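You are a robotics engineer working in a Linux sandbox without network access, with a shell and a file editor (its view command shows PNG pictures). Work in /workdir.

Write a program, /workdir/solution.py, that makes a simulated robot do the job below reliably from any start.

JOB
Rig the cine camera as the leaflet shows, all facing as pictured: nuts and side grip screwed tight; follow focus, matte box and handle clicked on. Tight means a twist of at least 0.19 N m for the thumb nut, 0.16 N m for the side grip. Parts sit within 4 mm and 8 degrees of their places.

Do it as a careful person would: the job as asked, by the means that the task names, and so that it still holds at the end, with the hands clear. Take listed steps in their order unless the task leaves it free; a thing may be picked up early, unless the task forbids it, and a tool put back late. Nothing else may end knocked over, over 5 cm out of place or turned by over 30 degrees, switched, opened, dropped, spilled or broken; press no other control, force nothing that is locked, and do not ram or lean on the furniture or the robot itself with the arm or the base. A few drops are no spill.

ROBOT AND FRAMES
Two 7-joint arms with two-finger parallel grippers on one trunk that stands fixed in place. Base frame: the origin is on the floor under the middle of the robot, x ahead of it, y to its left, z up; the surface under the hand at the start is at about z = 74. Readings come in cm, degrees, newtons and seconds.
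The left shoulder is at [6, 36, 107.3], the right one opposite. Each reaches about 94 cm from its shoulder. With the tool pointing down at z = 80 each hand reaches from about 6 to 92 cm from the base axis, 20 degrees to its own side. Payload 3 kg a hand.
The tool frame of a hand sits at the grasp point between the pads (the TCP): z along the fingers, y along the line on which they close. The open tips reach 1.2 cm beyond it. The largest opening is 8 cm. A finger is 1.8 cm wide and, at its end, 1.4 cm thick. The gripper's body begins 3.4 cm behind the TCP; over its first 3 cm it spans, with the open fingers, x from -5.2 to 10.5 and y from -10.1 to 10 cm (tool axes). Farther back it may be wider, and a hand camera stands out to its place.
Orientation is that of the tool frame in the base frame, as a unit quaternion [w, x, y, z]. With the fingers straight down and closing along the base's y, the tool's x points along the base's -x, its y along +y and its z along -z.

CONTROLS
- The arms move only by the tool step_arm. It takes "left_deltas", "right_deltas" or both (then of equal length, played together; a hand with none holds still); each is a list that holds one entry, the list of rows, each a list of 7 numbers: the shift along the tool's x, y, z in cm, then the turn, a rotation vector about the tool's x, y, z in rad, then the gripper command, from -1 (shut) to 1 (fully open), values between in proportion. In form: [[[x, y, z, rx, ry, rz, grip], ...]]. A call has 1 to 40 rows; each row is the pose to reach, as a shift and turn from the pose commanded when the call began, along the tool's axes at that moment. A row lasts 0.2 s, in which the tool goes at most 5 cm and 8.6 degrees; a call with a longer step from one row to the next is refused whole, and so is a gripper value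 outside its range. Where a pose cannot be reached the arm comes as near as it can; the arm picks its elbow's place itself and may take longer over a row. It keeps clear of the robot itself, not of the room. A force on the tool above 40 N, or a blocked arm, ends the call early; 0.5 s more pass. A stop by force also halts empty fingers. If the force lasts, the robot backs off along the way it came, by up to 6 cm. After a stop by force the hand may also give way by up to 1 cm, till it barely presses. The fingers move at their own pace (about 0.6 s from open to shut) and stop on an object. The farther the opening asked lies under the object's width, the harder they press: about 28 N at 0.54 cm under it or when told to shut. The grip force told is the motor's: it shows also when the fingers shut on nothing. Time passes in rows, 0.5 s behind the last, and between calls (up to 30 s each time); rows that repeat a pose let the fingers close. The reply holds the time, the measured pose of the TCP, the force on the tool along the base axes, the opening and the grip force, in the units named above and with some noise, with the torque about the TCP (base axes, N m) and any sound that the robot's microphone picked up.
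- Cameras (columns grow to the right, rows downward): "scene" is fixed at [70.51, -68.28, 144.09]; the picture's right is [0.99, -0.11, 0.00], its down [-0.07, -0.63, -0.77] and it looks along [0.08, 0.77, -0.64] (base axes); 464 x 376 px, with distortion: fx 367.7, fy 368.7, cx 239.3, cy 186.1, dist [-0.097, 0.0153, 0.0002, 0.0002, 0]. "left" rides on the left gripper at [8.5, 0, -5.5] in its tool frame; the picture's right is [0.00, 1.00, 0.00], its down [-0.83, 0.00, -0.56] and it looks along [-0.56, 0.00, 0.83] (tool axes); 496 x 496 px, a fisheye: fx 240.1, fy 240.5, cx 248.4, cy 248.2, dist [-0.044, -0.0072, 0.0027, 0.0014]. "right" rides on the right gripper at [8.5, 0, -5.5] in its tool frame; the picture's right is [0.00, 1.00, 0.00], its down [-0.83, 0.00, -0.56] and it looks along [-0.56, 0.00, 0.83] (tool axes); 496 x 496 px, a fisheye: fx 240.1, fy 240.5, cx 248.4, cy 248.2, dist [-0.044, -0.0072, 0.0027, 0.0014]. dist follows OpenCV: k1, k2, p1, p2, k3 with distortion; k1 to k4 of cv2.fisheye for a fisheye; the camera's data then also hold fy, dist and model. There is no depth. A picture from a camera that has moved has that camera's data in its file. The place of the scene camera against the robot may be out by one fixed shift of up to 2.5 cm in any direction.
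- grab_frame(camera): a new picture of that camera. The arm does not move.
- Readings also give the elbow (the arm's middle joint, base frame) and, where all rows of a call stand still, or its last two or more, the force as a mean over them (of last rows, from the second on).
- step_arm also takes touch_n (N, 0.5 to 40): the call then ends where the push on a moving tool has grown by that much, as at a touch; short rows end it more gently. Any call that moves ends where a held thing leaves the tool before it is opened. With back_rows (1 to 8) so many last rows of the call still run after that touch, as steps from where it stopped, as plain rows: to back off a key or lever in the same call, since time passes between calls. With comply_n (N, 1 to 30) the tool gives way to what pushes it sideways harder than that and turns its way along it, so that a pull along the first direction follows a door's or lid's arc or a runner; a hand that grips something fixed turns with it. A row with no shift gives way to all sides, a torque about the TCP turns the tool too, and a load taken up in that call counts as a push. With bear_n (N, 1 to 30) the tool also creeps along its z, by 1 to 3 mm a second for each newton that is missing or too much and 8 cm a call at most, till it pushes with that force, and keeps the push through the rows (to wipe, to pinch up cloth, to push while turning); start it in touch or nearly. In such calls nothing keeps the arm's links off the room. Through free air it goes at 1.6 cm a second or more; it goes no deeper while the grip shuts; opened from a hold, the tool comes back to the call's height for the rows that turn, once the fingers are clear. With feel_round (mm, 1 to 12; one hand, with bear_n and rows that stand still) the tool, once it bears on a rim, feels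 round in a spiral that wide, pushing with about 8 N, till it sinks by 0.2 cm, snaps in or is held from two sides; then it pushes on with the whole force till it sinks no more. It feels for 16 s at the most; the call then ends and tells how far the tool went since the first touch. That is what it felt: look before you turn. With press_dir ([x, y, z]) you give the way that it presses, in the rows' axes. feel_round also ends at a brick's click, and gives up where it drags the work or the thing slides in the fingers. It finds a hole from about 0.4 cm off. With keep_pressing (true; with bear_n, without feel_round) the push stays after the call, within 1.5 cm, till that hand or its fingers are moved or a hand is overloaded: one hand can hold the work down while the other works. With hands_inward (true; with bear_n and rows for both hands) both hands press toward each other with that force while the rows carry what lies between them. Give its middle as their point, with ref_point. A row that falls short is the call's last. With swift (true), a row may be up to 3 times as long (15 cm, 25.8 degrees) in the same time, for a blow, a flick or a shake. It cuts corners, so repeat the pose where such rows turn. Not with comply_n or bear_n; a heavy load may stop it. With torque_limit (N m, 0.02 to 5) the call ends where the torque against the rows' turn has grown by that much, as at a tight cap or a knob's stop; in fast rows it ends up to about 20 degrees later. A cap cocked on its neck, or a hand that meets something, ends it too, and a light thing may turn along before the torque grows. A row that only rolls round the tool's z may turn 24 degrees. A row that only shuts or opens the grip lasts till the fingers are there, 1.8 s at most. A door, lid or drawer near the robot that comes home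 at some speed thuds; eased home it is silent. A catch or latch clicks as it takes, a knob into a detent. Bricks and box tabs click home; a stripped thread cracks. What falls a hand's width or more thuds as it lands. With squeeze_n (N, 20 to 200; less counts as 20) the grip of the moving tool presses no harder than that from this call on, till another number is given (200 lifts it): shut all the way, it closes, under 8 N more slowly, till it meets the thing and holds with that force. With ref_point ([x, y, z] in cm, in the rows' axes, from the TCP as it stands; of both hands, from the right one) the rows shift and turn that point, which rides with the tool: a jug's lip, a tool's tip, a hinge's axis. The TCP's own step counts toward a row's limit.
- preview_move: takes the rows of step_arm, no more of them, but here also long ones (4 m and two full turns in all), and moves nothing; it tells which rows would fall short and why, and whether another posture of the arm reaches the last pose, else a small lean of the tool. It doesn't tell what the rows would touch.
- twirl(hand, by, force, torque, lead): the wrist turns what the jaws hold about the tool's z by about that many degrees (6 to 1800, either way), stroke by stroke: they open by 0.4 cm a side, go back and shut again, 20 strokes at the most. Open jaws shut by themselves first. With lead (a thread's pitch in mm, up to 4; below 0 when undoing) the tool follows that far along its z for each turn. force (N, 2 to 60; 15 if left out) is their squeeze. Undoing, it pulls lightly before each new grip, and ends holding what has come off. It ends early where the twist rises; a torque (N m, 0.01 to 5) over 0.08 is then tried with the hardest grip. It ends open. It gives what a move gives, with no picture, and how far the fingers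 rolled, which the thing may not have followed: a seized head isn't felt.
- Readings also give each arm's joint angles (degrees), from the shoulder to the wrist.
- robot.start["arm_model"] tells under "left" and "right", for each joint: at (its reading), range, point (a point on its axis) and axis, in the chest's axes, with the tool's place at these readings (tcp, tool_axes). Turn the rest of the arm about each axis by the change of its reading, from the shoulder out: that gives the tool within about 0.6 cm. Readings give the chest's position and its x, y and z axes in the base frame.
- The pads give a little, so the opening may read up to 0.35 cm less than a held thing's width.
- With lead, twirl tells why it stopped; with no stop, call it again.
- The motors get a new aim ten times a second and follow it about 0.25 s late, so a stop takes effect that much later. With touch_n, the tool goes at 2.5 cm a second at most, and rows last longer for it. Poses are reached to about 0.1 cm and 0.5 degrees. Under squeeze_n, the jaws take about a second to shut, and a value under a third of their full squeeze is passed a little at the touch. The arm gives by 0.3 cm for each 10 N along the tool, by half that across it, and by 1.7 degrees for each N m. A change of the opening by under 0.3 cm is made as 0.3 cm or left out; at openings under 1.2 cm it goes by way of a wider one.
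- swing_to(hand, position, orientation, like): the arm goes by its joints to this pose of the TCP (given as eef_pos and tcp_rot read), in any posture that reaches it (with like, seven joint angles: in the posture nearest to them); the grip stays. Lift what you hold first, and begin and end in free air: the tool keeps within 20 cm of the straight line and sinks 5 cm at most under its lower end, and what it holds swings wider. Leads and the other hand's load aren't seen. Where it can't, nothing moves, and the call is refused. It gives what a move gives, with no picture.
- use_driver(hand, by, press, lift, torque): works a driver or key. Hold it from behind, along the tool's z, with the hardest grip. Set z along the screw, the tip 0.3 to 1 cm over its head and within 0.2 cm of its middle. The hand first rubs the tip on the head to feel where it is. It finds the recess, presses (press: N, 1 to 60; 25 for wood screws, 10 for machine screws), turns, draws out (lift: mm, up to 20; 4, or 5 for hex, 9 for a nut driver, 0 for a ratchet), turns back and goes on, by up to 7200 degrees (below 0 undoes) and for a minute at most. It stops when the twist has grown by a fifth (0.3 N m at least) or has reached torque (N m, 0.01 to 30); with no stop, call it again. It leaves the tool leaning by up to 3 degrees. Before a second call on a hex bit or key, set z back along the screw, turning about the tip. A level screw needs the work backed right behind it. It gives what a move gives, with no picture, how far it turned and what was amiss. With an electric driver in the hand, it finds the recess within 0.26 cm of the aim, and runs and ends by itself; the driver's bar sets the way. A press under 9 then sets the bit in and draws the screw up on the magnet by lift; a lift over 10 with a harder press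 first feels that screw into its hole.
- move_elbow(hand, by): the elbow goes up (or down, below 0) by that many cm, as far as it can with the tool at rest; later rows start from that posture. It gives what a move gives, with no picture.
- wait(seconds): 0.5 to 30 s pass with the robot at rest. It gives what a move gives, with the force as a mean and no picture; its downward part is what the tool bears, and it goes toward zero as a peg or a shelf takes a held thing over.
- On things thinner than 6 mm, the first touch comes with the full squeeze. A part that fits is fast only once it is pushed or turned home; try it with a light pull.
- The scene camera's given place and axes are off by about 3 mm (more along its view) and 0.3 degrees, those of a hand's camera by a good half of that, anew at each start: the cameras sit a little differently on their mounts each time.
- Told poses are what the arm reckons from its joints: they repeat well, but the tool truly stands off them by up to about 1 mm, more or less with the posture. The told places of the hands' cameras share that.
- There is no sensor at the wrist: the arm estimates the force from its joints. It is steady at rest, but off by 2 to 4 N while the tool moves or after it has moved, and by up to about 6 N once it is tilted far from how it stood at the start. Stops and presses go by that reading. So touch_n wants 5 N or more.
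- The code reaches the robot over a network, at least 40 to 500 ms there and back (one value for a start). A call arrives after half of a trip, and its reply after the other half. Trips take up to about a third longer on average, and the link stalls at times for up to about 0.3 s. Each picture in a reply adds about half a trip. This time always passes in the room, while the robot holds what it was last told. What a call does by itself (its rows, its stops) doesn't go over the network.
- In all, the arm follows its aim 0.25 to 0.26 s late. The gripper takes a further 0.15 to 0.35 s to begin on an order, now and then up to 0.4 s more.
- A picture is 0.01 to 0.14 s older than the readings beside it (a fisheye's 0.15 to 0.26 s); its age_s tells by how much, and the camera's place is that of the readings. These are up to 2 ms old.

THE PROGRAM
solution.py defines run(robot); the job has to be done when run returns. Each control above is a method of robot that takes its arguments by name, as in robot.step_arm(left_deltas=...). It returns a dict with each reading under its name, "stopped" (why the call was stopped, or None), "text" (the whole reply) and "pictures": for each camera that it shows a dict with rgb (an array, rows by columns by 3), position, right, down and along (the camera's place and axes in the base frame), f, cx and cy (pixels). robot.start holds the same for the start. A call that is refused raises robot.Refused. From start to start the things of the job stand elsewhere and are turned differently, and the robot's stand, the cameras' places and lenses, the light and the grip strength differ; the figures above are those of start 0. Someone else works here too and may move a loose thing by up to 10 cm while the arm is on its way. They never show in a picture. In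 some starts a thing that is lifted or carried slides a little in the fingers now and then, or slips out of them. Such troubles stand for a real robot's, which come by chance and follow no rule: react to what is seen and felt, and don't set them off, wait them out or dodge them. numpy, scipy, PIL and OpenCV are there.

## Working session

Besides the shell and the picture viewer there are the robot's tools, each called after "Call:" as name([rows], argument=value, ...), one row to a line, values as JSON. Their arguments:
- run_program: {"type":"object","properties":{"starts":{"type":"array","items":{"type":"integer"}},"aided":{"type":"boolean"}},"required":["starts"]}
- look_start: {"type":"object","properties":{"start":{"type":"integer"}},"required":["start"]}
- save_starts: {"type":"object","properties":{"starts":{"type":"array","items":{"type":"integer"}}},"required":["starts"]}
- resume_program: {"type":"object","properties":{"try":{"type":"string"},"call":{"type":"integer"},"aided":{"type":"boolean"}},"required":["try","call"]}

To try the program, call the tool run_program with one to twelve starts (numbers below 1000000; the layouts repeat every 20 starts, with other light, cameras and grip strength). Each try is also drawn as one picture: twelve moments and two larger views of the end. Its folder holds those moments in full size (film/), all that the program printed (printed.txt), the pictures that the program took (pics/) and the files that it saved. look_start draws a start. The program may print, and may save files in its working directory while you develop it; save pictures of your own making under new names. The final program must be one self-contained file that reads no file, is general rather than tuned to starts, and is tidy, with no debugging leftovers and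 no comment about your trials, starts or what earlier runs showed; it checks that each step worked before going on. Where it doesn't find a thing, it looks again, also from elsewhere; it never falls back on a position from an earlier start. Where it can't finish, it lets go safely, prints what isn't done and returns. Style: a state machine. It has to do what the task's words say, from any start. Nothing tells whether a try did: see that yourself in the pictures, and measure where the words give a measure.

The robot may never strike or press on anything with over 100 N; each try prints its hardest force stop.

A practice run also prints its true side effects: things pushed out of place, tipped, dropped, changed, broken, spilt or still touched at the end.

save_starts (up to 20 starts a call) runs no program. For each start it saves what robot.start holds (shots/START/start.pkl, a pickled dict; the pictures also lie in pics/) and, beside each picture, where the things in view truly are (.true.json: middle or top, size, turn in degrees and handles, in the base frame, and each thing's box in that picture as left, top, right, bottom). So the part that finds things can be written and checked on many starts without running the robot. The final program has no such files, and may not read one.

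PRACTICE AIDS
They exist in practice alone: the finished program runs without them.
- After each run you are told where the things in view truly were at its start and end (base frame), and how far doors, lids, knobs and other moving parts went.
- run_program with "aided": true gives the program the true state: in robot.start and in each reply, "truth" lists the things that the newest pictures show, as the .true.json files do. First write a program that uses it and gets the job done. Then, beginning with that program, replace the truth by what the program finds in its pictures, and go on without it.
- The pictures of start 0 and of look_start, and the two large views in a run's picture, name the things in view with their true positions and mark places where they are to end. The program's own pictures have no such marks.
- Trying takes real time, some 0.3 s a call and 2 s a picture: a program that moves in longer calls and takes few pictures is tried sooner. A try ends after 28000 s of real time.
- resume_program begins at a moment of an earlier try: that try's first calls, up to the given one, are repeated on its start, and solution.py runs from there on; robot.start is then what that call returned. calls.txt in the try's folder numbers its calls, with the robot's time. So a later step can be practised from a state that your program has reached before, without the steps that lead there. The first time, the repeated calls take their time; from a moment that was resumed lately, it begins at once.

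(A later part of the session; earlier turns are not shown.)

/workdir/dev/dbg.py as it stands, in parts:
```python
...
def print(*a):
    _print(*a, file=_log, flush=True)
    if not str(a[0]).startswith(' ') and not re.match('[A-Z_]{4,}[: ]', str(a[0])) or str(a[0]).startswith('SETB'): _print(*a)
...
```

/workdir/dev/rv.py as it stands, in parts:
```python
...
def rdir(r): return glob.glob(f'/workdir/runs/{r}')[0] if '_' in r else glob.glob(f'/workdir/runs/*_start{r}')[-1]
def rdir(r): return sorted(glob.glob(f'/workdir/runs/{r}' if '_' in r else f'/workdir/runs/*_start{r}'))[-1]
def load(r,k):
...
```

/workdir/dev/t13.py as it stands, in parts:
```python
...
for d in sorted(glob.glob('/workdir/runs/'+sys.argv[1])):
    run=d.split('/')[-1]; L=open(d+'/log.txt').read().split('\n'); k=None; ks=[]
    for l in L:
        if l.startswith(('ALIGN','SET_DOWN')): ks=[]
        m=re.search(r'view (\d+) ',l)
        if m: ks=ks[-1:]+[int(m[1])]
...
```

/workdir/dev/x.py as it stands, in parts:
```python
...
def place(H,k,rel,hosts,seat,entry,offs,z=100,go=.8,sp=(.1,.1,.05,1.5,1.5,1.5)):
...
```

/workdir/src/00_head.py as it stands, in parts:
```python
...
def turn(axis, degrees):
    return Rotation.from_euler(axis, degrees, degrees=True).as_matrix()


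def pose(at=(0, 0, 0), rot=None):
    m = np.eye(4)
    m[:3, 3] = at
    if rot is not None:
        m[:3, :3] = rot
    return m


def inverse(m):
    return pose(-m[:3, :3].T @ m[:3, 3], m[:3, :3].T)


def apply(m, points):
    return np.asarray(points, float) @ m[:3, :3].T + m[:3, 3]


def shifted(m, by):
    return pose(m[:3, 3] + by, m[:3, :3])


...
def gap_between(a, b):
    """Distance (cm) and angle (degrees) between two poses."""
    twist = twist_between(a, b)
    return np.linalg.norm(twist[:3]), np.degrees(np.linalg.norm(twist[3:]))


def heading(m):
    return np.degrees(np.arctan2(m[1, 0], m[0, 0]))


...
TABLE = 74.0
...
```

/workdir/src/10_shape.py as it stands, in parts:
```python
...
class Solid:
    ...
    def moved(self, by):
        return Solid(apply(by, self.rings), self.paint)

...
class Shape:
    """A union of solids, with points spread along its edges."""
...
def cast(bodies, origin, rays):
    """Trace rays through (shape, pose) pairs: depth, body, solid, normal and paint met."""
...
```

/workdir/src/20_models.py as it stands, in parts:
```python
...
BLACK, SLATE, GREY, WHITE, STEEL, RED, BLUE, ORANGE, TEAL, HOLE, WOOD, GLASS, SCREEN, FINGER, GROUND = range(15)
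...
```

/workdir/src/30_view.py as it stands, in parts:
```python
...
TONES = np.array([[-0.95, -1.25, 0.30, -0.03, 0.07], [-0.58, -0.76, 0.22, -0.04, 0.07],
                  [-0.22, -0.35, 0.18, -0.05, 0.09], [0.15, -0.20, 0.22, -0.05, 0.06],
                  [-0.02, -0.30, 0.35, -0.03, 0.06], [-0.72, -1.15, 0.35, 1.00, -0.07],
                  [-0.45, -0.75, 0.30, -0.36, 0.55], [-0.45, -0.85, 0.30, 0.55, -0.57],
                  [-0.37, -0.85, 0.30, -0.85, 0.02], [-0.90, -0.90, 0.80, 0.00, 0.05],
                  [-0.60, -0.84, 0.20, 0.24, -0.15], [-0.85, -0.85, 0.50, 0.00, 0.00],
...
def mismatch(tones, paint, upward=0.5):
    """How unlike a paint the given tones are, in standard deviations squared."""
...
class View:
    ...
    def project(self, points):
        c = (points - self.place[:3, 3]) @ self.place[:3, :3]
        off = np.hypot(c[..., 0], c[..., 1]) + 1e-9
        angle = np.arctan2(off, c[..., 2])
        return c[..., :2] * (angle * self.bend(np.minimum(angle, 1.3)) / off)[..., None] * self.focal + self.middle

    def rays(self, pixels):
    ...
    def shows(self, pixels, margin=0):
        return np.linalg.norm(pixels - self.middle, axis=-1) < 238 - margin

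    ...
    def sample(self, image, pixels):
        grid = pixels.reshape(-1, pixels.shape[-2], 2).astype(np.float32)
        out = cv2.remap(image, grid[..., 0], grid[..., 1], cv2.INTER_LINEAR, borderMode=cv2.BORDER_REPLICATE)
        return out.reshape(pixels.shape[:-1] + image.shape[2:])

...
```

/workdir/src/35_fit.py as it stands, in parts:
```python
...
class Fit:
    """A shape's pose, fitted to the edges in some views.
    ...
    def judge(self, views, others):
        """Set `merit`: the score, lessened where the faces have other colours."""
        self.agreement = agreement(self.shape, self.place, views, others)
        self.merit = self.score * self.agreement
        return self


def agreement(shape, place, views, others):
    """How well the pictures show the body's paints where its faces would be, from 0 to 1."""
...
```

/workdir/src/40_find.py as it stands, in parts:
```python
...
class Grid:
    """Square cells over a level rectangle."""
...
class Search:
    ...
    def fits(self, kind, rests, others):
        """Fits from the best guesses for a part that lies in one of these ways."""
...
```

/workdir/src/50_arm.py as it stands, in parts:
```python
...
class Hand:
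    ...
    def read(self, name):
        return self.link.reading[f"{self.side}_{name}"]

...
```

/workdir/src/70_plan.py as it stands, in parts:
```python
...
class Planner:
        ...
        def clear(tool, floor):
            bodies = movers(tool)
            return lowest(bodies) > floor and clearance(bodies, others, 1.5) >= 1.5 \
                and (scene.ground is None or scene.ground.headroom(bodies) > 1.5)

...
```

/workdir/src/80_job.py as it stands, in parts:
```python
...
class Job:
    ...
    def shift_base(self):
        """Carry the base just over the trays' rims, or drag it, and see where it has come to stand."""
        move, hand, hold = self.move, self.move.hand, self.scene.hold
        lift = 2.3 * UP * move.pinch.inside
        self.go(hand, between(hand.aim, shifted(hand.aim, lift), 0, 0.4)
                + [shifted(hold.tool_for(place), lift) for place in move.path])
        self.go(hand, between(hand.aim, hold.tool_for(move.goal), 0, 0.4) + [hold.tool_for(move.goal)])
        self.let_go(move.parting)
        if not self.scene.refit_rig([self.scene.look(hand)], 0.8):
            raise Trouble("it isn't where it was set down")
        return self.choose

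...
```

View /workdir/v/a.png

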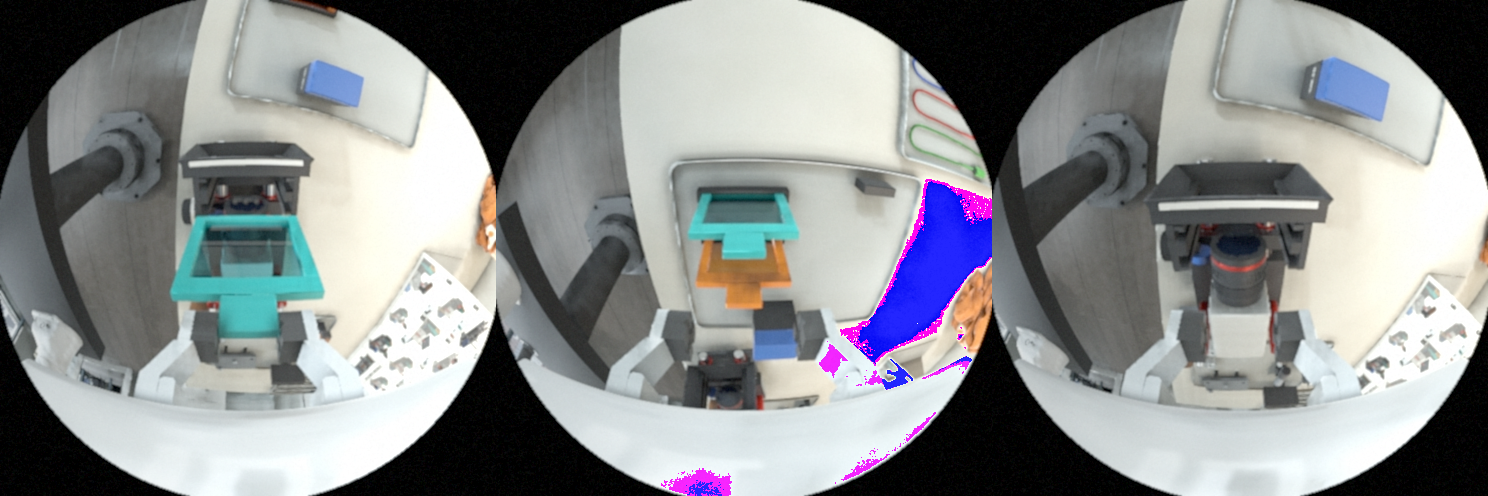

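```bash
cd /workdir && export OMP_NUM_THREADS=1 OPENBLAS_NUM_THREADS=1 && sed -n 1,20p src/20_models.py && grep -n "GLASS\|HOLE" src/00_head.py src/10_shape.py | head && cat > dev/t30.py <<'EOF'
from rv import *
def detail(shape, place, views, others):
    likeness, area = np.zeros(WOOD + 1), np.zeros(WOOD + 1); tt={}
    for view in views:
        corners = view.project(apply(place, shape.corners))
        low, high = np.maximum(corners.min(0), 0), np.minimum(corners.max(0), 496)
        pixels = Grid(low, high, max(1.0, np.sqrt(abs(np.prod(high - low)) / 1500))).cells.reshape(-1, 2)
        pixels = pixels[view.shows(pixels, 2)]
        _, body, _, normal, paint = cast([(shape, place)] + list(others) + view.bodies, view.place[:3, 3], view.rays(pixels))
        own = (body == 0) & (paint <= WOOD) & (paint != HOLE)
        tones = view.tones(view.sample(view.rgb, pixels[own][None])[0])
        l=1 / (1 + (mismatch(tones, paint[own], normal[own, 2].clip(0, 1)) / 7) ** 2)
        for p in set(paint[own]):
            m=paint[own]==p; print('  paint',p,'n',m.sum(),'like %.2f'%l[m].mean(),'tones',np.round(np.median(tones[m],0),2),'model',TONES[p][[0,1,3,4]])
for a in sys.argv[1:]:
    r,ks=a.split(':')
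    for k in ks.split(','):
        v=load(r,int(k)); P=v.parts; rig=[P[0]]+[p for p in P[1:] if p.mounted]; back=inverse(P[0].place)
        shape = Shape([solid.moved(back @ part.place) for part in rig for solid in part.kind.shape.solids])
        print(r,k,'white',v.white, agreement(shape,P[0].place,[v],[])); detail(shape,P[0].place,[v],[])
EOF
python3 dev/t30.py 298:41,39,50
```

```text
# ---------------------------------------------------------------- the parts
# All parts share the rig's axes: the lens looks along -x, the side grip is at -y.

BLACK, SLATE, GREY, WHITE, STEEL, RED, BLUE, ORANGE, TEAL, HOLE, WOOD, GLASS, SCREEN, FINGER, GROUND = range(15)
BOTH = (-1, 1)
SKIN = 1 / 100


def rod_base():
    solids = [box(-10.5, 13.38, -4.97, 4.97, 0.25, 0.98, SLATE),
              box(9.37, 12.5, -9.08, -4.97, 0.25, 0.98, SLATE),
              rod("z", 10.96, -7.5, 0.98, 2.2, 0.3, STEEL, 12),
              box(-2.1, 7.01, -5.38, 5.38, 0.98, 3.97, BLACK),
              box(8.25, 12.98, -3.96, 3.96, 0.98, 3.97, BLACK)]
    for s in BOTH:
        solids += [rod("x", s * 3.0, 2.58, -13.02, -2.1, 0.73, STEEL, 16),
                   rod("x", s * 3.0, 2.58, 7.01, 13.4, 0.73, STEEL, 16),
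                   box(-10, 13, s * 3.5, s * 4.5, 0, 0.25, BLACK),
298 41 white [247.66673 241.88896 217.66664] 0.4048174543184024
  paint 0 n 442 like 0.79 tones [-1.2  -0.05  0.08] model [-0.95 -1.25 -0.03  0.07]
  paint 1 n 24 like 0.06 tones [-1.75 -0.01  0.03] model [-0.58 -0.76 -0.04  0.07]
  paint 3 n 41 like 0.81 tones [-0.14 -0.04  0.06] model [ 0.15 -0.2  -0.05  0.06]
  paint 4 n 21 like 0.40 tones [-0.73 -0.04  0.08] model [-0.02 -0.3  -0.03  0.06]
  paint 5 n 15 like 0.20 tones [-0.69 -0.93  0.07] model [-0.72 -1.15  1.   -0.07]
  paint 6 n 13 like 0.17 tones [-0.76 -0.91  0.1 ] model [-0.45 -0.75 -0.36  0.55]
298 39 white [240.99997 235.22227 211.88885] 0.5641873737832005
  paint 0 n 406 like 0.71 tones [-1.32 -0.03  0.08] model [-0.95 -1.25 -0.03  0.07]
  paint 1 n 156 like 0.37 tones [-1.24 -0.04  0.07] model [-0.58 -0.76 -0.04  0.07]
  paint 3 n 187 like 0.85 tones [-0.12 -0.03  0.05] model [ 0.15 -0.2  -0.05  0.06]
  paint 4 n 104 like 0.37 tones [-1.31 -0.04  0.07] model [-0.02 -0.3  -0.03  0.06]
  paint 5 n 62 like 0.41 tones [-1.05  0.25  0.05] model [-0.72 -1.15  1.   -0.07]
  paint 6 n 18 like 0.57 tones [-1.32 -0.24  0.48] model [-0.45 -0.75 -0.36  0.55]
  paint 10 n 2 like 0.60 tones [-0.76  0.1  -0.03] model [-0.6  -0.84  0.24 -0.15]
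298 50 white [248.7778  242.66669 217.94444] 0.37995982898358377
  paint 0 n 441 like 0.79 tones [-1.21 -0.05  0.08] model [-0.95 -1.25 -0.03  0.07]
  paint 1 n 24 like 0.06 tones [-1.72 -0.01  0.05] model [-0.58 -0.76 -0.04  0.07]
  paint 3 n 43 like 0.85 tones [-0.12 -0.04  0.06] model [ 0.15 -0.2  -0.05  0.06]
  paint 4 n 20 like 0.44 tones [-0.7  -0.04  0.08] model [-0.02 -0.3  -0.03  0.06]
  paint 5 n 15 like 0.16 tones [-0.76 -0.58  0.07] model [-0.72 -1.15  1.   -0.07]
  paint 6 n 12 like 0.08 tones [-0.76 -0.84  0.08] model [-0.45 -0.75 -0.36  0.55]
```

```bash
cd /workdir && export OMP_NUM_THREADS=1 OPENBLAS_NUM_THREADS=1 && nproc && ls -d runs/*/ | while read d; do [ -f $d/log.txt ] && [ -f $d/view040.pkl ] && echo -n "$(basename $d) "; done; echo; cat > dev/t31.py <<'EOF'
from rv import *
import re
rng=np.random.default_rng(0)
for r in sys.argv[1:]:
    L=open(rdir(r)+'/log.txt').read().split('\n'); state=''
    for i,l in enumerate(L):
        if re.match('[A-Z_]{4,}:',l): state=l.split(' t')[0] if 0 else re.sub(r' t\d+.*','',l)
        m=re.search(r'view (\d+) ',l)
        if m and 'refit_rig' in L[i+1] and not state.startswith('SURV'):
            try: v=load(r,int(m.group(1)))
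            except Exception as e: continue
            P=v.parts; rig=[P[0]]+[p for p in P[1:] if p.mounted]; back=inverse(P[0].place)
            shape = Shape([solid.moved(back @ part.place) for part in rig for solid in part.kind.shape.solids])
            others=[p.body for p in P if p.place is not None and p not in rig and p is not v.held]
            level = pose((*P[0].place[:2, 3], TABLE), turn("z", heading(P[0].place))); out=[]
            for d in (0,2,4,8):
                a=rng.uniform(0,6.28); s=0.4
                f=Fit(shape,shifted(level,d*np.array([np.cos(a),np.sin(a),0])),[v],np.array([s,s,.08,.15,.15,4*s]),others).judge([v],others)
                out+=[f.score,f.agreement,gap_between(f.place,level)[0]]
            print(r,m.group(1),state.replace(' ','_'),*np.round(out,3),flush=True)
EOF
ls -d runs/04[0-5]_* runs/03[6-9]_* | while read d; do [ -f $d/view040.pkl ] && basename $d; done | xargs -P 4 -n 1 timeout 550 python3 dev/t31.py > /tmp/t31.txt 2>&1; wc -l /tmp/t31.txt
```

```text
1
020_start21 020_start22 020_start24 021_start25 021_start26 021_start27 021_start31 022_start27 022_start32 022_start35 023_start20 023_start21 023_start29 026_start10 026_start13 026_start16 026_start17 026_start18 026_start3 026_start4 026_start8 028_start11 028_start12 028_start15 028_start19 028_start2 028_start3 028_start34 028_start5 028_start6 028_start7 029_start0 029_start13 029_start18 029_start21 029_start24 029_start28 029_start32 029_start9 031_start41 037_start202 037_start218 037_start226 037_start229 037_start252 037_start257 037_start277 037_start41 038_start203 038_start205 038_start211 038_start214 038_start216 039_start203 039_start207 039_start208 039_start210 039_start211 040_start200 040_start210 041_start206 041_start211 041_start230 045_start281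 045_start284 045_start289 045_start290 045_start291 045_start293 045_start298 045_start68 
Still running in the background as job /tmp/bash_jobs.1000/0b0b762e9b48 (pid 14189).
```

```bash
cd /workdir && wc -l /tmp/t31.txt; kill -- -$(cat /tmp/bash_jobs.1000/0b0b762e9b48/pid); cat > /tmp/a31.py <<'EOF'
import numpy as np
R=[l.split() for l in open('/tmp/t31.txt') if len(l.split())==15]
A=np.array([[float(x) for x in r[3:]] for r in R]); print(len(A), sorted(set(r[0] for r in R)))
for name,f in (('merit',lambda s,a:s*a),('score',lambda s,a:s),('s*sqrt a',lambda s,a:s*np.sqrt(a))):
    t=f(A[:,0],A[:,1]); print(name,'true',np.round(np.percentile(t,[0,1,5,25,50]),2))
    for k,d in ((3,2),(6,4),(9,8)):
        bad=A[:,k+2]>0.6; x=f(A[bad,k],A[bad,k+1]); print('   off',d,bad.sum(),np.round(np.percentile(x,[50,75,90,95,99,100]),2))
t=A[:,0]*A[:,1]
for i in np.argsort(t)[:12]: print(R[i][:3],A[i,:3])
EOF
python3 /tmp/a31.py
```

```text
698 /tmp/t31.txt
699 ['037_start202', '037_start218', '037_start226', '037_start229', '037_start252', '037_start257', '037_start277', '037_start41', '038_start203', '038_start205', '038_start211', '038_start214', '038_start216', '039_start203', '039_start207', '039_start208', '039_start210', '039_start211']
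merit true [0.02 0.06 0.31 0.39 0.43]
   off 2 474 [0.1  0.13 0.16 0.18 0.23 0.25]
   off 4 699 [0.05 0.07 0.09 0.1  0.12 0.19]
   off 8 699 [0.04 0.05 0.06 0.07 0.08 0.36]
score true [0.09 0.13 0.47 0.53 0.57]
   off 2 474 [0.2  0.24 0.26 0.28 0.36 0.4 ]
   off 4 699 [0.12 0.15 0.19 0.2  0.26 0.33]
   off 8 699 [0.1  0.12 0.14 0.16 0.2  0.5 ]
s*sqrt a true [0.04 0.09 0.39 0.45 0.49]
   off 2 474 [0.14 0.17 0.21 0.22 0.29 0.32]
   off 4 699 [0.08 0.1  0.13 0.14 0.17 0.25]
   off 8 699 [0.06 0.07 0.09 0.1  0.12 0.43]
['039_start208', '86', 'ALIGN:_thumb_nut'] [0.096 0.2   0.744]
['038_start205', '71', 'ALIGN:_thumb_nut'] [0.13  0.278 0.286]
['038_start214', '48', 'ALIGN:_cine_camera'] [0.108 0.352 0.239]
['039_start208', '34', 'ALIGN:_cage_post'] [0.126 0.315 0.233]
['038_start216', '22', 'ALIGN:_cage_post'] [0.097 0.414 0.127]
['038_start214', '69', 'ALIGN:_orange_filter'] [0.09  0.455 0.341]
['039_start207', '46', 'ALIGN:_cage_post'] [0.122 0.415 0.416]
['039_start207', '87', 'ALIGN:_orange_filter'] [0.134 0.433 0.888]
['038_start205', '22', 'ALIGN:_cage_post'] [0.143 0.407 0.504]
['038_start216', '51', 'ALIGN:_orange_filter'] [0.186 0.413 0.628]
['039_start210', '42', 'ALIGN:_cine_camera'] [0.2   0.443 1.389]
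['037_start41', '36', 'RELEASE:_matte_box'] [0.495 0.502 0.038]
```

```bash
cd /workdir && cat > /tmp/a32.py <<'EOF'
import re,glob,collections,numpy as np
D=collections.defaultdict(list)
for f in sorted(glob.glob('/workdir/runs/0[2-4]*/log.txt')):
    if int(f.split('/')[3][:3])<26: continue
    state='';fits=[]
    def flush():
        if fits: D[fits[0][0]].append(max(x[1] for x in fits)); fits.clear()
    for l in open(f):
        m=re.match(r'([A-Z_]{4,}): (.*) t\d+',l)
        if m: flush(); state=m.group(1); continue
        m=re.match(r'\s+(fit|refit_rig) (.*?) ((?:[\d.]+\*[\d.]+ )+)moved',l)
        if m and state in('RELEASE','APPROACH','ALIGN','SET_DOWN'):
            s,a=map(float,m.group(3).split()[-1].split('*'))
            key=(state,m.group(1),m.group(2))
            if state in('APPROACH','SET_DOWN'): fits.append((key,(s*a,s,a,f.split('/')[3])))
            else: D[key].append((s*a,s,a,f.split('/')[3]))
    flush()
for k in sorted(D):
    v=sorted(D[k]); print(k,len(v),'med %.2f'%v[len(v)//2][0],' '.join('%.2f*%.2f'%x[1:3]+('('+x[3][:3]+x[3][9:]+')' if x[0]<.27 else '') for x in v[:5]))
EOF
python3 /tmp/a32.py
```

```text
('ALIGN', 'fit', 'matte box') 220 med 0.66 0.63*0.85 0.66*0.83 0.66*0.83 0.60*0.92 0.66*0.84
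('ALIGN', 'fit', 'top handle') 101 med 0.63 0.57*0.79 0.55*0.88 0.60*0.81 0.61*0.81 0.59*0.87
('ALIGN', 'fit', 'top plate') 204 med 0.56 0.62*0.60 0.61*0.64 0.65*0.61 0.62*0.68 0.63*0.67
('ALIGN', 'refit_rig', 'rod base') 1667 med 0.43 0.07*0.21(041206) 0.03*0.52(039210) 0.10*0.20(039208) 0.08*0.33(039211) 0.08*0.37(041211)
('APPROACH', 'fit', 'battery') 58 med 0.78 0.68*0.64 0.71*0.81 0.75*0.78 0.77*0.79 0.76*0.85
('APPROACH', 'fit', 'cage post') 125 med 0.67 0.49*0.90 0.59*0.80 0.53*0.90 0.55*0.91 0.63*0.81
('APPROACH', 'fit', 'cine camera') 65 med 0.56 0.51*0.90 0.52*0.90 0.67*0.70 0.50*0.94 0.54*0.91
('APPROACH', 'fit', 'field monitor') 55 med 0.73 0.52*0.89 0.57*0.93 0.61*0.92 0.66*0.87 0.75*0.78
('APPROACH', 'fit', 'follow focus') 132 med 0.60 0.47*0.52(03141) 0.55*0.76 0.61*0.69 0.61*0.70 0.64*0.73
('APPROACH', 'fit', 'matte box') 61 med 0.67 0.78*0.73 0.61*0.95 0.63*0.93 0.67*0.91 0.65*0.94
('APPROACH', 'fit', 'microphone') 62 med 0.61 0.54*0.74 0.60*0.75 0.64*0.81 0.65*0.80 0.66*0.80
('APPROACH', 'fit', 'orange filter') 59 med 0.57 0.27*0.72(0268) 0.38*0.73 0.65*0.71 0.66*0.72 0.64*0.75
('APPROACH', 'fit', 'side grip') 69 med 0.59 0.50*0.79 0.45*0.95 0.46*0.95 0.52*0.92 0.60*0.80
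('APPROACH', 'fit', 'teal filter') 63 med 0.58 0.63*0.80 0.63*0.81 0.63*0.81 0.64*0.80 0.63*0.82
('APPROACH', 'fit', 'thumb nut') 125 med 0.67 0.52*0.44(037229) 0.53*0.54 0.56*0.54 0.65*0.59 0.65*0.60
('APPROACH', 'fit', 'top handle') 61 med 0.68 0.70*0.83 0.68*0.88 0.70*0.86 0.69*0.88 0.76*0.80
('APPROACH', 'fit', 'top plate') 64 med 0.61 0.07*0.59(0263) 0.40*0.48(037226) 0.27*0.85(037257) 0.51*0.84 0.54*0.80
('APPROACH', 'refit_rig', 'rod base') 61 med 0.48 0.51*0.61 0.50*0.68 0.48*0.75 0.53*0.72 0.52*0.74
('RELEASE', 'fit', 'battery') 52 med 0.61 0.65*0.70 0.66*0.77 0.67*0.77 0.65*0.80 0.65*0.81
('RELEASE', 'fit', 'cage post') 114 med 0.61 0.48*0.90 0.49*0.95 0.53*0.89 0.50*0.95 0.51*0.94
('RELEASE', 'fit', 'cine camera') 56 med 0.66 0.58*0.87 0.62*0.82 0.59*0.93 0.60*0.93 0.62*0.92
('RELEASE', 'fit', 'field monitor') 50 med 0.60 0.62*0.53 0.60*0.60 0.63*0.64 0.68*0.68 0.64*0.75
('RELEASE', 'fit', 'follow focus') 57 med 0.40 0.35*0.71(037226) 0.33*0.77(045291) 0.37*0.72(037202) 0.41*0.67 0.39*0.72
('RELEASE', 'fit', 'matte box') 55 med 0.67 0.66*0.86 0.63*0.91 0.69*0.88 0.66*0.92 0.66*0.92
('RELEASE', 'fit', 'microphone') 52 med 0.62 0.58*0.78 0.54*0.86 0.57*0.84 0.62*0.79 0.65*0.80
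('RELEASE', 'fit', 'orange filter') 54 med 0.42 0.40*0.72 0.37*0.78 0.44*0.66 0.39*0.80 0.39*0.85
('RELEASE', 'fit', 'side grip') 57 med 0.71 0.64*0.84 0.69*0.86 0.70*0.86 0.70*0.87 0.68*0.91
('RELEASE', 'fit', 'teal filter') 54 med 0.56 0.46*0.98 0.51*0.93 0.55*0.87 0.57*0.84 0.55*0.88
('RELEASE', 'fit', 'thumb nut') 104 med 0.69 0.62*0.54 0.53*0.65 0.65*0.60 0.68*0.67 0.55*0.88
('RELEASE', 'fit', 'top handle') 50 med 0.47 0.46*0.73 0.50*0.72 0.52*0.77 0.53*0.77 0.52*0.80
('RELEASE', 'fit', 'top plate') 53 med 0.57 0.52*0.85 0.55*0.81 0.60*0.76 0.62*0.74 0.60*0.77
('RELEASE', 'refit_rig', 'rod base') 695 med 0.44 0.53*0.52 0.53*0.55 0.43*0.69 0.46*0.65 0.48*0.63
('SET_DOWN', 'fit', 'battery') 1 med 0.78 0.83*0.94
('SET_DOWN', 'fit', 'cage post') 4 med 0.69 0.74*0.77 0.78*0.88 0.78*0.89 0.79*0.95
('SET_DOWN', 'fit', 'cine camera') 8 med 0.61 0.49*0.84 0.48*0.94 0.52*0.88 0.57*0.93 0.68*0.90
('SET_DOWN', 'fit', 'field monitor') 3 med 0.70 0.71*0.80 0.75*0.93 0.82*0.96
('SET_DOWN', 'fit', 'follow focus') 65 med 0.61 0.46*0.48(03141) 0.60*0.80 0.56*0.91 0.56*0.93 0.65*0.81
('SET_DOWN', 'fit', 'matte box') 6 med 0.65 0.60*0.94 0.69*0.91 0.70*0.91 0.71*0.91 0.77*0.92
('SET_DOWN', 'fit', 'microphone') 3 med 0.59 0.73*0.80 0.70*0.84 0.71*0.96
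('SET_DOWN', 'fit', 'side grip') 3 med 0.62 0.67*0.89 0.65*0.95 0.73*0.93
('SET_DOWN', 'fit', 'teal filter') 2 med 0.78 0.69*0.86 0.79*0.99
('SET_DOWN', 'fit', 'thumb nut') 5 med 0.66 0.71*0.80 0.75*0.79 0.73*0.90 0.79*0.91 0.79*0.94
('SET_DOWN', 'fit', 'top handle') 5 med 0.71 0.64*0.88 0.75*0.85 0.74*0.96 0.78*0.93 0.82*0.97
('SET_DOWN', 'fit', 'top plate') 2 med 0.66 0.64*0.97 0.68*0.97
```

```bash
cd /workdir && cat src/50_arm.py src/70_plan.py
```

```text
# ---------------------------------------------------------------- the arms

class Kinematics:
    """One arm's joints, from the model that the robot gives at the start."""

    def __init__(self, model, chest):
        self.zero = np.radians(model["at"])
        self.limits = np.radians(model["range"])
        self.points = np.array(model["point"], float) + chest
        self.axes = unit(model["axis"])
        self.tool = pose(np.array(model["tcp"]) + chest,
                         Rotation.from_matrix(np.array(model["tool_axes"], float).T).as_matrix())

    def forward(self, joints):
        """The tool's pose, and each joint's point and axis."""
        turns = Rotation.from_rotvec(self.axes * (joints - self.zero)[:, None]).as_matrix()
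        rot, at, points, axes = np.eye(3), np.zeros(3), [], []
        for step, point, axis in zip(turns, self.points, self.axes):
            points.append(rot @ point + at)
            axes.append(rot @ axis)
            rot = rot @ step
            at = points[-1] - rot @ point
        return pose(at, rot) @ self.tool, np.array(points), np.array(axes)

    def solve(self, target, joints, rounds=12):
        """Joint angles for the target by small steps from `joints`, with the elbow kept up, or None."""
        for round_ in range(rounds):
            tool, points, axes = self.forward(joints)
            error = twist_between(tool, target) * [1, 1, 1, 30, 30, 30]
            if np.abs(error).max() < 0.1:
                return joints
            jacobian = np.vstack([np.cross(axes, tool[:3, 3] - points).T, 30 * axes.T])
            ease = -0.5 * joints * [0, 0, 1, 0, 1, 0, 0] * (round_ < 2)
            step = ease + jacobian.T @ np.linalg.solve(jacobian @ jacobian.T + np.eye(6), error - jacobian @ ease)
            joints = joints + step * min(1, 0.4 / np.abs(step).max())
        return None

    def slack(self, joints):
        """Degrees left to the nearest joint limit; a stretched elbow counts as one."""
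        room = np.minimum(joints - self.limits[:, 0], self.limits[:, 1] - joints)
        return min(np.degrees(room.min()), np.degrees(joints[3]) - 24)

    def follow(self, poses, joints, margin=11):
        """The joint angles along a path, or None where it can't be followed."""
        margin = min(margin, self.slack(joints) - 1)
        track = []
        for target in poses:
            joints = self.solve(target, joints)
            if joints is None or self.slack(joints) < margin:
                return None
            track.append(joints)
        return track

    def spins(self, start, end, joints):
        """The joint angles in which the arm comes from start to end, turning either way round."""
        tracks = (self.follow(between(start, end, spin, 8, 25), joints) for spin in both_ways(spin_between(start, end)))
        return (track[-1] for track in tracks if track)


def between(start, end, spin=None, step=3.0, degrees=7.0, bow=0.0):
    """Evenly spaced poses up to `end`.  `spin` is the turn about the vertical, `bow` a swerve on the way."""
    spin = spin_between(start, end) if spin is None else spin
    rock = Rotation.from_matrix(turn("z", -spin) @ end[:3, :3] @ start[:3, :3].T).as_rotvec()
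    way = end[:3, 3] - start[:3, 3]
    count = int(max(1, np.ceil((np.linalg.norm(way) + 4 * np.linalg.norm(bow)) / step),
                    np.ceil((abs(spin) + np.degrees(np.linalg.norm(rock))) / degrees)))
    return [pose(start[:3, 3] + share * way + 4 * share * (1 - share) * bow,
                 turn("z", share * spin) @ Rotation.from_rotvec(share * rock).as_matrix() @ start[:3, :3])
            for share in np.arange(1, count + 1) / count]


def both_ways(spin):
    return spin, spin - np.copysign(360, spin)


def spin_between(start, end):
    _, _, z, w = Rotation.from_matrix(end[:3, :3] @ start[:3, :3].T).as_quat()
    return wrap(2 * np.degrees(np.arctan2(z, w)))


class Trouble(Exception):
    """A step didn't go as it should."""


class Lost(Trouble):
    """Things aren't where they were last seen."""


class Link:
    """The robot, with its newest readings and the last sound of a catch: a snap as it takes, a pop as it lets go."""

    def __init__(self, robot):
        self.robot, self.reading, self.catch = robot, robot.start, None

    def call(self, control, **arguments):
        try:
            reply = getattr(self.robot, control)(**arguments)
        except self.robot.Refused as refusal:
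            raise Trouble(f"{control} was refused: {refusal}") from None
        if "left_eef_pos" in reply:
            self.reading = reply
        for sound in re.findall("snap|click|pop", " ".join(re.findall("heard: (.*)", reply["text"]))):
            self.catch = "pop" if sound == "pop" else "snap"
        return reply


class Hand:
    LENS = np.radians(34.2)
    MOUNT = pose((8.5, 0, -5.5), np.array([[0, -np.cos(LENS), -np.sin(LENS)], [1, 0, 0],
                                           [0, -np.sin(LENS), np.cos(LENS)]]))

    def __init__(self, link, side):
        self.link, self.side = link, side
        self.arm = Kinematics(link.reading["arm_model"][side], link.reading["chest position"])
        self.aim = self.tool
        self.asked = 8.0
        self.mount = self.MOUNT
        self.sign = 1 if side == "left" else -1
        self.shoulder = self.arm.points[0, :2]
        self.home = pose((46, 47 * self.sign, 106), DOWN)
        self.home_joints = next(self.arm.spins(self.tool, self.home, self.joints), self.joints)

    def read(self, name):
        return self.link.reading[f"{self.side}_{name}"]

    @property
    def tool(self):
        w, x, y, z = self.read("tcp_rot")
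        return pose(self.read("eef_pos"), Rotation.from_quat([x, y, z, w]).as_matrix())

    @property
    def joints(self):
        return np.radians(self.read("joint angles"))

    @property
    def opening(self):
        return self.read("grip_width")

    def reaches(self, tool):
        """The joint angles at that pose, in a list that is empty where the arm can't get there from above."""
        off = backed(tool, STANDOFF)
        above = shifted(off, max(0, min(98, tool[2, 3] + 13.5) - off[2, 3]) * UP)
        tracks = (self.arm.follow(between(above, off, 0, 8) + [tool], joints)
                  for joints in self.arm.spins(self.home, above, self.home_joints))
        return [track[-1] for track in itertools.islice(filter(None, tracks), 1)]

    def strain(self, tool):
        """A price for reaching far, for a cramped elbow, and for turning the wrist near its stops."""
        out = tool[:2, 3] - self.shoulder
        reach, elbow = np.linalg.norm(out), np.linalg.norm(backed(tool, 25)[:2, 3] - self.shoulder)
        wrist = wrap(heading(tool) + 180 - np.degrees(np.arctan2(out[1], out[0])) + 45 * self.sign)
        return 0.05 * reach + 0.4 * max(0, reach - 68) + 0.3 * max(0, 34 - elbow) + 0.04 * max(0, abs(wrist) - 100)

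    def play(self, poses, **options):
        """Send the poses as rows, and keep track of the pose that the arm aims at."""
        for first in range(0, len(poses), 40):
            chunk = poses[first:first + 40]
            steps = [inverse(self.aim) @ p for p in chunk]
            rows = [[*map(float, s[:3, 3]), *map(float, Rotation.from_matrix(s[:3, :3]).as_rotvec()),
                     self.asked / 4 - 1] for s in steps]
            reply = self.link.call("step_arm", **{f"{self.side}_deltas": [rows]}, **options)
            if "on the row's line" in reply["text"]:
                way = unit((chunk[-1] - self.aim)[:3, 3])
                row = min(chunk, key=lambda p: gap_between(p, self.tool)[0])
                self.aim = shifted(row, way * (way @ (self.tool - row)[:3, 3]))
            elif reply["stopped"] or "commanded pose" in reply["text"] or "bear_n" in options:
                self.aim = self.tool
            else:
                self.aim = chunk[-1]
            if reply["stopped"] or gap_between(self.tool, chunk[-1])[0] > 1.5:
                break
        return reply

    def trim(self):
        """At rest in free air: where the tool stands off its aim, reckon further moves from the tool."""
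        distance, angle = gap_between(self.aim, self.tool)
        self.aim = pose((self.tool if distance > 0.12 else self.aim)[:3, 3],
                        (self.tool if angle > 0.7 else self.aim)[:3, :3])

    def settle(self, target):
        """Go to a pose nearby and come to rest there."""
        for _ in range(3):
            self.play(between(self.aim, target, None, 1.5) + [target])
            if self.aim is target:
                break

    def wound_up(self):
        """Whether the arm has twisted its shoulder round to spare the wrist."""
        return abs(np.degrees(self.joints[2])) > 45

    def swing_home(self):
        """Rise, and swing by the joints into the usual posture high over the home pose."""
        self.play(between(self.aim, shifted(self.aim, max(0, 112 - self.aim[2, 3]) * UP)))
        if self.tool[2, 3] > 104:
            with contextlib.suppress(Trouble):
                self.link.call("swing_to", hand=self.side, position=[*self.home[:2, 3].tolist(), 112],
                               orientation=[0, 0, 1, 0], like=np.degrees(self.home_joints).tolist())
        self.aim = self.tool

    def roll(self, axis, angle, step, **options):
        """Roll about the z of the pose `axis`, to that many degrees from it."""
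        now = heading(inverse(axis) @ self.aim)
        angles = np.linspace(now, angle, int(abs(angle - now) / step) + 2)
        return self.play([axis @ pose(rot=turn("z", each)) for each in angles], **options)

    def open_to(self, width):
        self.asked = float(np.clip(width, 0, 8))
        self.play([self.aim])

    def look(self):
        return self.view(self.link.call("grab_frame", camera=self.side)["pictures"][self.side])

    def view(self, picture):
        view = View(picture)
        view.tool = pose(self.tool[:3, 3], view.place[:3, :3] @ self.MOUNT[:3, :3].T)
        view.place = view.tool @ self.mount
        view.hand, view.opening = self, self.opening
        return view

    def calibrate(self, views):
        """Find how the camera truly sits on the hand, from the fingers' edges in its pictures."""
        own = [view for view in views if view.hand is self]
        jaws = Shape([solid.moved(pose((0, side * own[0].opening / 2, 0)))
                      for side in BOTH for solid in finger(side)[:3]], 0.1)
        seen = [view.moved(inverse(view.tool)) for view in own]
        for view in seen:
            view.bodies = []
        fit = Fit(jaws, np.eye(4), seen, np.array([0.2, 0.2, 0.2, 0.17, 0.17, 0.17]))
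        if fit.score > LIKELY:
            self.mount = inverse(fit.place) @ self.mount
        for view in own:
            view.place = view.tool @ self.mount


# ---------------------------------------------------------------- planning

STANDOFF = 7.0


def cheapest(options):
    """The options in the order of their costs, which stand first in them."""
    return sorted(options, key=lambda option: option[0])


class Move:
    """A hand takes a part with its tool at `grip` in the part's frame, and brings it to `goal`."""

    def __init__(self, hand, pinch, grip, goal, mounts):
        self.hand, self.pinch, self.grip, self.goal, self.mounts = hand, pinch, grip, goal, mounts
        self.opening = self.parting = self.path = self.taken_at = None


class Planner:
    """Chooses hands, grips, places and routes that keep clear of everything known."""

    def __init__(self, scene):
        self.scene = scene
        self.random = np.random.default_rng(0)
        self.ignored = []

    def usable(self, kind, grips, place, floor=None):
        """Those of the grips that are open to a part at that place, drawn back as far as the floor asks."""
        floor = self.scene.ground.level(place[:3, 3]) if floor is None else floor
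        for number, (pinch, grip) in enumerate(grips):
            tool = place @ grip
            if lean(tool) < 62 and abs(tool[2, 1]) < 0.38:
                short = floor + 0.15 - lowest(gripper(tool, pinch.openings[-1]))
                grip = backed(grip, max(0, short / -tool[2, 2]))
                if kind.bites(pinch, grip):
                    yield number, pinch, grip

    def opening(self, hand, part, place, pinch, grip, margin, failures=0):
        """The opening, the widest but after failures, at which the hand gets to the grip and away again; or None."""
        scene = self.scene
        if not part.kind.admits(pinch, grip):
            return None
        others = scene.bodies(part, *self.ignored) + scene.ground.rims + gripper(scene.other(hand).home, 8)
        for opening in np.roll(pinch.openings, -failures):
            bodies = [body for by in (0, 2, 4.5, STANDOFF) for body in gripper(backed(place @ grip, by), opening)]
            if clearance(bodies, others, margin) >= margin and scene.ground.headroom(bodies) > 0 \
                    and clearance(bodies, [(part.kind.shape, place)], 0.03) >= 0.03:
                return opening
        return None

    def can_take(self, part, place, move):
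        move.opening = self.opening(move.hand, part, place, move.pinch, move.grip, 0.2, len(part.blamed))
        return move.opening and move.hand.reaches(place @ move.grip)

    def can_leave(self, part, move):
        move.parting = self.opening(move.hand, part, move.goal, move.pinch, move.grip, 0.04)
        return move.parting and move.hand.reaches(move.goal @ move.grip)

    def effort(self, part, pinch, hand, *tools):
        """A price for that pinch, taken at the first of these poses; after setbacks chance has a say in it."""
        return sum(0.002 * lean(tool) ** 2 + 0.03 * lean(tool) + hand.strain(tool) for tool in tools) \
            + pinch.price + part.blame(tools[0]) + self.random.uniform(0, 3 * part.setbacks)

    def mounting(self, part, place):
        """A move that takes the part from that place straight to its seat, or None."""
        kind, options = part.kind, []
        for (_, pinch, grip), hand in itertools.product(self.usable(kind, kind.grips, place), self.scene.hands):
            if pinch.mounts and lean(grip) <= part.leeway and hand.strain(place @ grip) < 20 \
                    and self.opening(hand, part, place, pinch, grip, 0.2):
                for seat in part.seats():
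                    watch = abs(wrap(heading(inverse(self.scene.base.place) @ seat @ grip) - part.bearing))
                    spin = abs(spin_between(place, seat)) * (0.1 if kind.fold else 0.01)
                    cost = self.effort(part, pinch, hand, place @ grip, seat @ grip) \
                        + 0.2 * lean(grip) + 0.04 * watch + 3 * pinch.shallowness(grip) + spin
                    options.append((cost, Move(hand, pinch, grip, seat, True)))
        for _, move in cheapest(options)[:60]:
            if self.can_take(part, place, move) and self.can_leave(part, move):
                return move
        return None

    def hops(self, part):
        """The rests from which the part is mounted with no, one and two more regrasps, and the grips each allows."""
        kind = part.kind
        allowed = {rest: {number: grip for number, _, grip in self.usable(kind, kind.all_grips, place, 0)}
                   for rest, place in enumerate(kind.rests) if kind.stands(rest, 3.5)}
        mounting = {number for number, (pinch, grip) in enumerate(kind.all_grips)
                    if pinch.mounts and lean(grip) <= part.leeway}
        levels = [[0] if 0 in allowed else [rest for rest in allowed if mounting & allowed[rest].keys()]]
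        for _ in range(2):
            shared = {number for rest in levels[-1] for number in allowed[rest]}
            levels.append([rest for rest in allowed if shared & allowed[rest].keys() and rest not in sum(levels, [])])
        return levels, allowed

    def spots(self, part, hand):
        """Free places on the table, the handiest first."""
        ground = self.scene.ground
        free = distance_transform_edt(~ground.grid.footprint(self.scene.bodies(part)))[::5, ::5] * ground.grid.size
        cells, room = ground.grid.cells[::5, ::5], ground.room[::5, ::5]
        reach, way = (np.linalg.norm(cells - at, axis=-1) for at in (hand.shoulder, part.place[:2, 3]))
        cost = 0.5 * np.maximum(np.abs(reach - 56) - 8, 0) - np.minimum(free, 12) - np.minimum(room, 7) + 0.15 * way
        fit = (room > 3) & (free > 5)
        return cells[fit][np.argsort(cost[fit])[:8]]

    def regrasps(self, part, place, rest, allowed):
        """The cheapest moves that take the part from that place so that it can be set down in that rest."""
        kind, hands, options = part.kind, self.scene.hands, []
        for (number, pinch, grip), hand in itertools.product(self.usable(kind, kind.all_grips, place), hands):
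            if number in allowed:
                drawn = max(grip, allowed[number], key=pinch.shallowness)
                cost = self.effort(part, pinch, hand, place @ drawn) + 0.002 * lean(kind.rests[rest] @ drawn) ** 2 \
                    + 3 * pinch.shallowness(drawn) + 30 * (not kind.stands(rest))
                options.append((cost, Move(hand, pinch, drawn, None, False), rest))
        return itertools.islice((option for option in cheapest(options) if self.can_take(part, place, option[1])), 3)

    def parking(self, part):
        """A move that sets the part down where it can be taken better, or None."""
        levels, allowed = self.hops(part)
        for nearer, rests in zip([[]] + levels, levels):
            options = [option for rest in rests for option in self.regrasps(part, part.place, rest, allowed[rest])]
            for _, move, rest in cheapest(options):
                for goal in itertools.islice(self.placings(part, move, rest), 30):
                    if any(any(self.regrasps(part, goal, other, allowed[other])) for other in nearer) \
                            or not nearer and self.mounting(part, goal):
                        return move
        return None

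    def placings(self, part, move, rest):
        """Lead the move to one free spot of the table after another, and yield each such goal."""
        kind, move.mounts = part.kind, False
        for spot in self.spots(part, move.hand):
            goals = [pose((*spot, TABLE), turn("z", yaw)) @ kind.rests[rest] for yaw in range(0, 360, 30)]
            for goal in sorted(goals, key=lambda goal: abs(spin_between(part.place @ move.grip, goal @ move.grip))):
                move.goal = goal
                if self.scene.ground.margin(apply(goal, kind.shape.corners)) > 0.5 and self.can_leave(part, move):
                    yield goal

    def clearing(self, part):
        """A loose neighbour that is in the way of taking the part, and a move that sets it aside."""
        loose = [other for other in self.scene.parts
                 if not other.mounted and other is not part and other.place is not None]
        for other in sorted(loose, key=lambda other: clearance([other.body], [part.body], 12))[:4]:
            self.ignored = [other]
            helps = self.mounting(part, part.place) or self.parking(part)
            self.ignored = []
            move = helps and self.parking(other)
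            if move:
                return other, move
        return part, None

    def route(self, hand, end):
        """Poses from the hand's aim up and across over everything, and poses from there down to `end`; or None."""
        scene, start = self.scene, hand.aim
        others = scene.bodies() + gripper(scene.other(hand).tool, 8)
        step = 3.0 if scene.load(hand, start) else 4.5

        def movers(tool):
            return gripper(tool, hand.opening) + scene.load(hand, tool)

        def clear(tool, floor):
            bodies = movers(tool)
            return lowest(bodies) > floor and clearance(bodies, others, 1.5) >= 1.5 \
                and (scene.ground is None or scene.ground.headroom(bodies) > 1.5)

        outward = np.r_[unit((start + end)[:2, 3] / 2 - hand.shoulder), 0]
        for bow, spin in itertools.product((0, 10, -10), both_ways(spin_between(start, end))):
            far = np.linalg.norm((end - start)[:2, 3]) > 4 or abs(spin) > 25 or bow
            misses = 0
            for height in np.arange(min(start[2, 3], end[2, 3]), 120, 2.0):
                first, last = (shifted(tool, max(0, height - tool[2, 3]) * UP) for tool in (start, end))
                across = between(first, last, spin, step, 8, bow * outward)
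                if misses < 4 and all(clear(tool, TABLE + (11.5 if far else 1.5)) for tool in [first, last] + across):
                    over = between(start, first, 0, step) + [first] + across + [last]
                    down = between(last, end, 0, 0.5) + [end]
                    if hand.arm.follow(over + down[::-8][::-1], hand.joints, 9):
                        return over, down
                    misses += 1
        return None

    def stroke(self, hand, part, tool, opening):
        """The widest free roll round a screw: the hand's pose in the middle of it, and half its angle."""
        others, room = self.scene.bodies(part), []
        for way in BOTH:
            angle, joints = 0, hand.joints
            while angle < 200:
                rolled = tool @ pose(rot=turn("z", way * (angle + 5)))
                track = hand.arm.follow([rolled], joints, 15)
                if not track or clearance(gripper(rolled, opening), others, 0.25) < 0.25:
                    break
                angle, joints = angle + 5, track[0]
            room.append(angle)
        half = min(100, sum(room) / 2)
        return tool @ pose(rot=turn("z", np.clip(0, half - room[0], room[1] - half))), half

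    # The base is first brought to where both hands can work on it.

    def base_room(self):
        """A map of the distance to the loose parts and the leaflet, and points that cover the base."""
        scene, grid = self.scene, self.scene.ground.grid
        taken = grid.footprint(scene.bodies(*scene.rig())) | (scene.ground.tall > 0) | ~scene.ground.top
        wire = BASE.shape.wire
        cover = wire[np.unique(np.round(wire[:, :2] / 1.5), axis=0, return_index=True)[1]]
        return distance_transform_edt(~taken) * grid.size, cover

    def base_price(self, cells, yaw, room, cover):
        """How ill the base would stand at these places: out of reach, cramped or on a tray."""
        ground, spin = self.scene.ground, turn("z", yaw)[:2, :2].T
        sole = np.array([(x, y) for x in np.linspace(-10.5, 13.4, 13) for y in (-5, 5)] + [(9.4, -9.1), (12.5, -9.1)])
        margin = ground.margin(cells[:, None] + sole @ spin)
        gap = room[ground.grid.index(cells[:, None] + cover[:, :2] @ spin)].min(-1)
        reach = np.max([np.linalg.norm(cells + at @ spin - hand.shoulder, axis=-1)
                        for hand in self.scene.hands for at in np.array([(-8, 0), (11, 0)])], 0)
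        return 0.5 * np.maximum(reach - 72, 0) + 0.1 * np.maximum(54 - cells[:, 0], 0) + 0.05 * abs(wrap(yaw + 90)) \
            + 2 * np.maximum(2.5 - margin, 0) + np.maximum(4 - gap, 0) + 30 * (margin < 0.6) + 30 * (gap < 1.2)

    def base_goal(self):
        """The best place for the base, or None where it stands well enough."""
        grid, place = self.scene.ground.grid, self.scene.base.place
        room, cover = self.base_room()
        cells = grid.cells[(np.abs(grid.cells - (62, 0)) < (20, 22)).all(-1)]
        prices = {yaw: self.base_price(cells, yaw, room, cover) for yaw in range(-180, 180, 10)}
        yaw = min(prices, key=lambda yaw: prices[yaw].min())
        if self.base_price(place[None, :2, 3], heading(place), room, cover)[0] < prices[yaw].min() + 2:
            return None
        return pose((*cells[prices[yaw].argmin()], TABLE), turn("z", yaw))

    def base_paths(self, goal):
        """Ways for the base to its goal, turning either way, the roomier one first."""
        grid, place = self.scene.ground.grid, self.scene.base.place
        room, cover = self.base_room()
        short = wrap(heading(goal) - heading(place))
        found = []
        for spin in both_ways(short)[:1 + (abs(short) > 100)]:
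            ends = np.array([(*place[:2, 3], 0), (*goal[:2, 3], spin)])
            tries = []
            for _ in range(400):
                shares = np.sort(self.random.uniform(-0.4, 1.4, (2, 2)).clip(0, 1), axis=0)[:, [0, 0, 1]]
                middle = ends[0] + shares * (ends[1] - ends[0]) + self.random.normal(size=(2, 3)) * (3, 2, 0)
                corners = np.vstack([ends[0], middle, ends[1]])
                track = np.vstack([np.linspace(a, b, int(np.linalg.norm((b - a) / (1.5, 1.5, 6))) + 2)[1:]
                                   for a, b in zip(corners, corners[1:])])
                spun = np.exp(1j * np.radians(track[:, 2:] + heading(place))) * (cover[:, 0] + 1j * cover[:, 1])
                gaps = room[grid.index(track[:, None, :2] + np.stack([spun.real, spun.imag], -1))].min(-1)
                beyond = (track[:, 0] - ends[:, 0].max()).clip(0)
                tries.append((np.sum(1 + 60 * np.exp(-1.2 * gaps) + 300 * (gaps < 0.6) + 2 * beyond), track))
            found.append(cheapest(tries)[0])
        return [[pose((x, y, TABLE), turn("z", heading(place) + spin)) for x, y, spin in track]
                for _, track in cheapest(found)]

    def base_move(self, goal):
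        """A move that carries the base to its goal or, out of reach for that, drags it nearer."""
        base = self.scene.base
        nearer = shifted(base.place, 10 * unit(goal[:3, 3] - base.place[:3, 3]))
        ways = [(True, path) for path in self.base_paths(goal)] + [(False, between(base.place, nearer, 0, 1.0))]
        for lifts, path in ways:
            options = [(self.effort(base, pinch, hand, base.place @ grip, path[-1] @ grip) + 0.5 * lean(grip),
                        hand, pinch, grip)
                       for _, pinch, grip in self.usable(BASE, BASE.grips, base.place, TABLE + (3.9 if lifts else 1.0))
                       for hand in self.scene.hands if pinch.inside == lifts and lean(grip) < (20 if lifts else 35)]
            for _, hand, pinch, grip in cheapest(options):
                move = Move(hand, pinch, grip, path[-1], False)
                move.path, others = path, self.scene.bodies(*self.scene.rig())
                if self.can_take(base, base.place, move) and self.can_leave(base, move) \
                        and hand.arm.follow([place @ grip for place in path], hand.reaches(base.place @ grip)[0]) \
                        and all(clearance(gripper(place @ grip, 5), others, 0.5) >= 0.5 for place in path):
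                    return move
        return None
```

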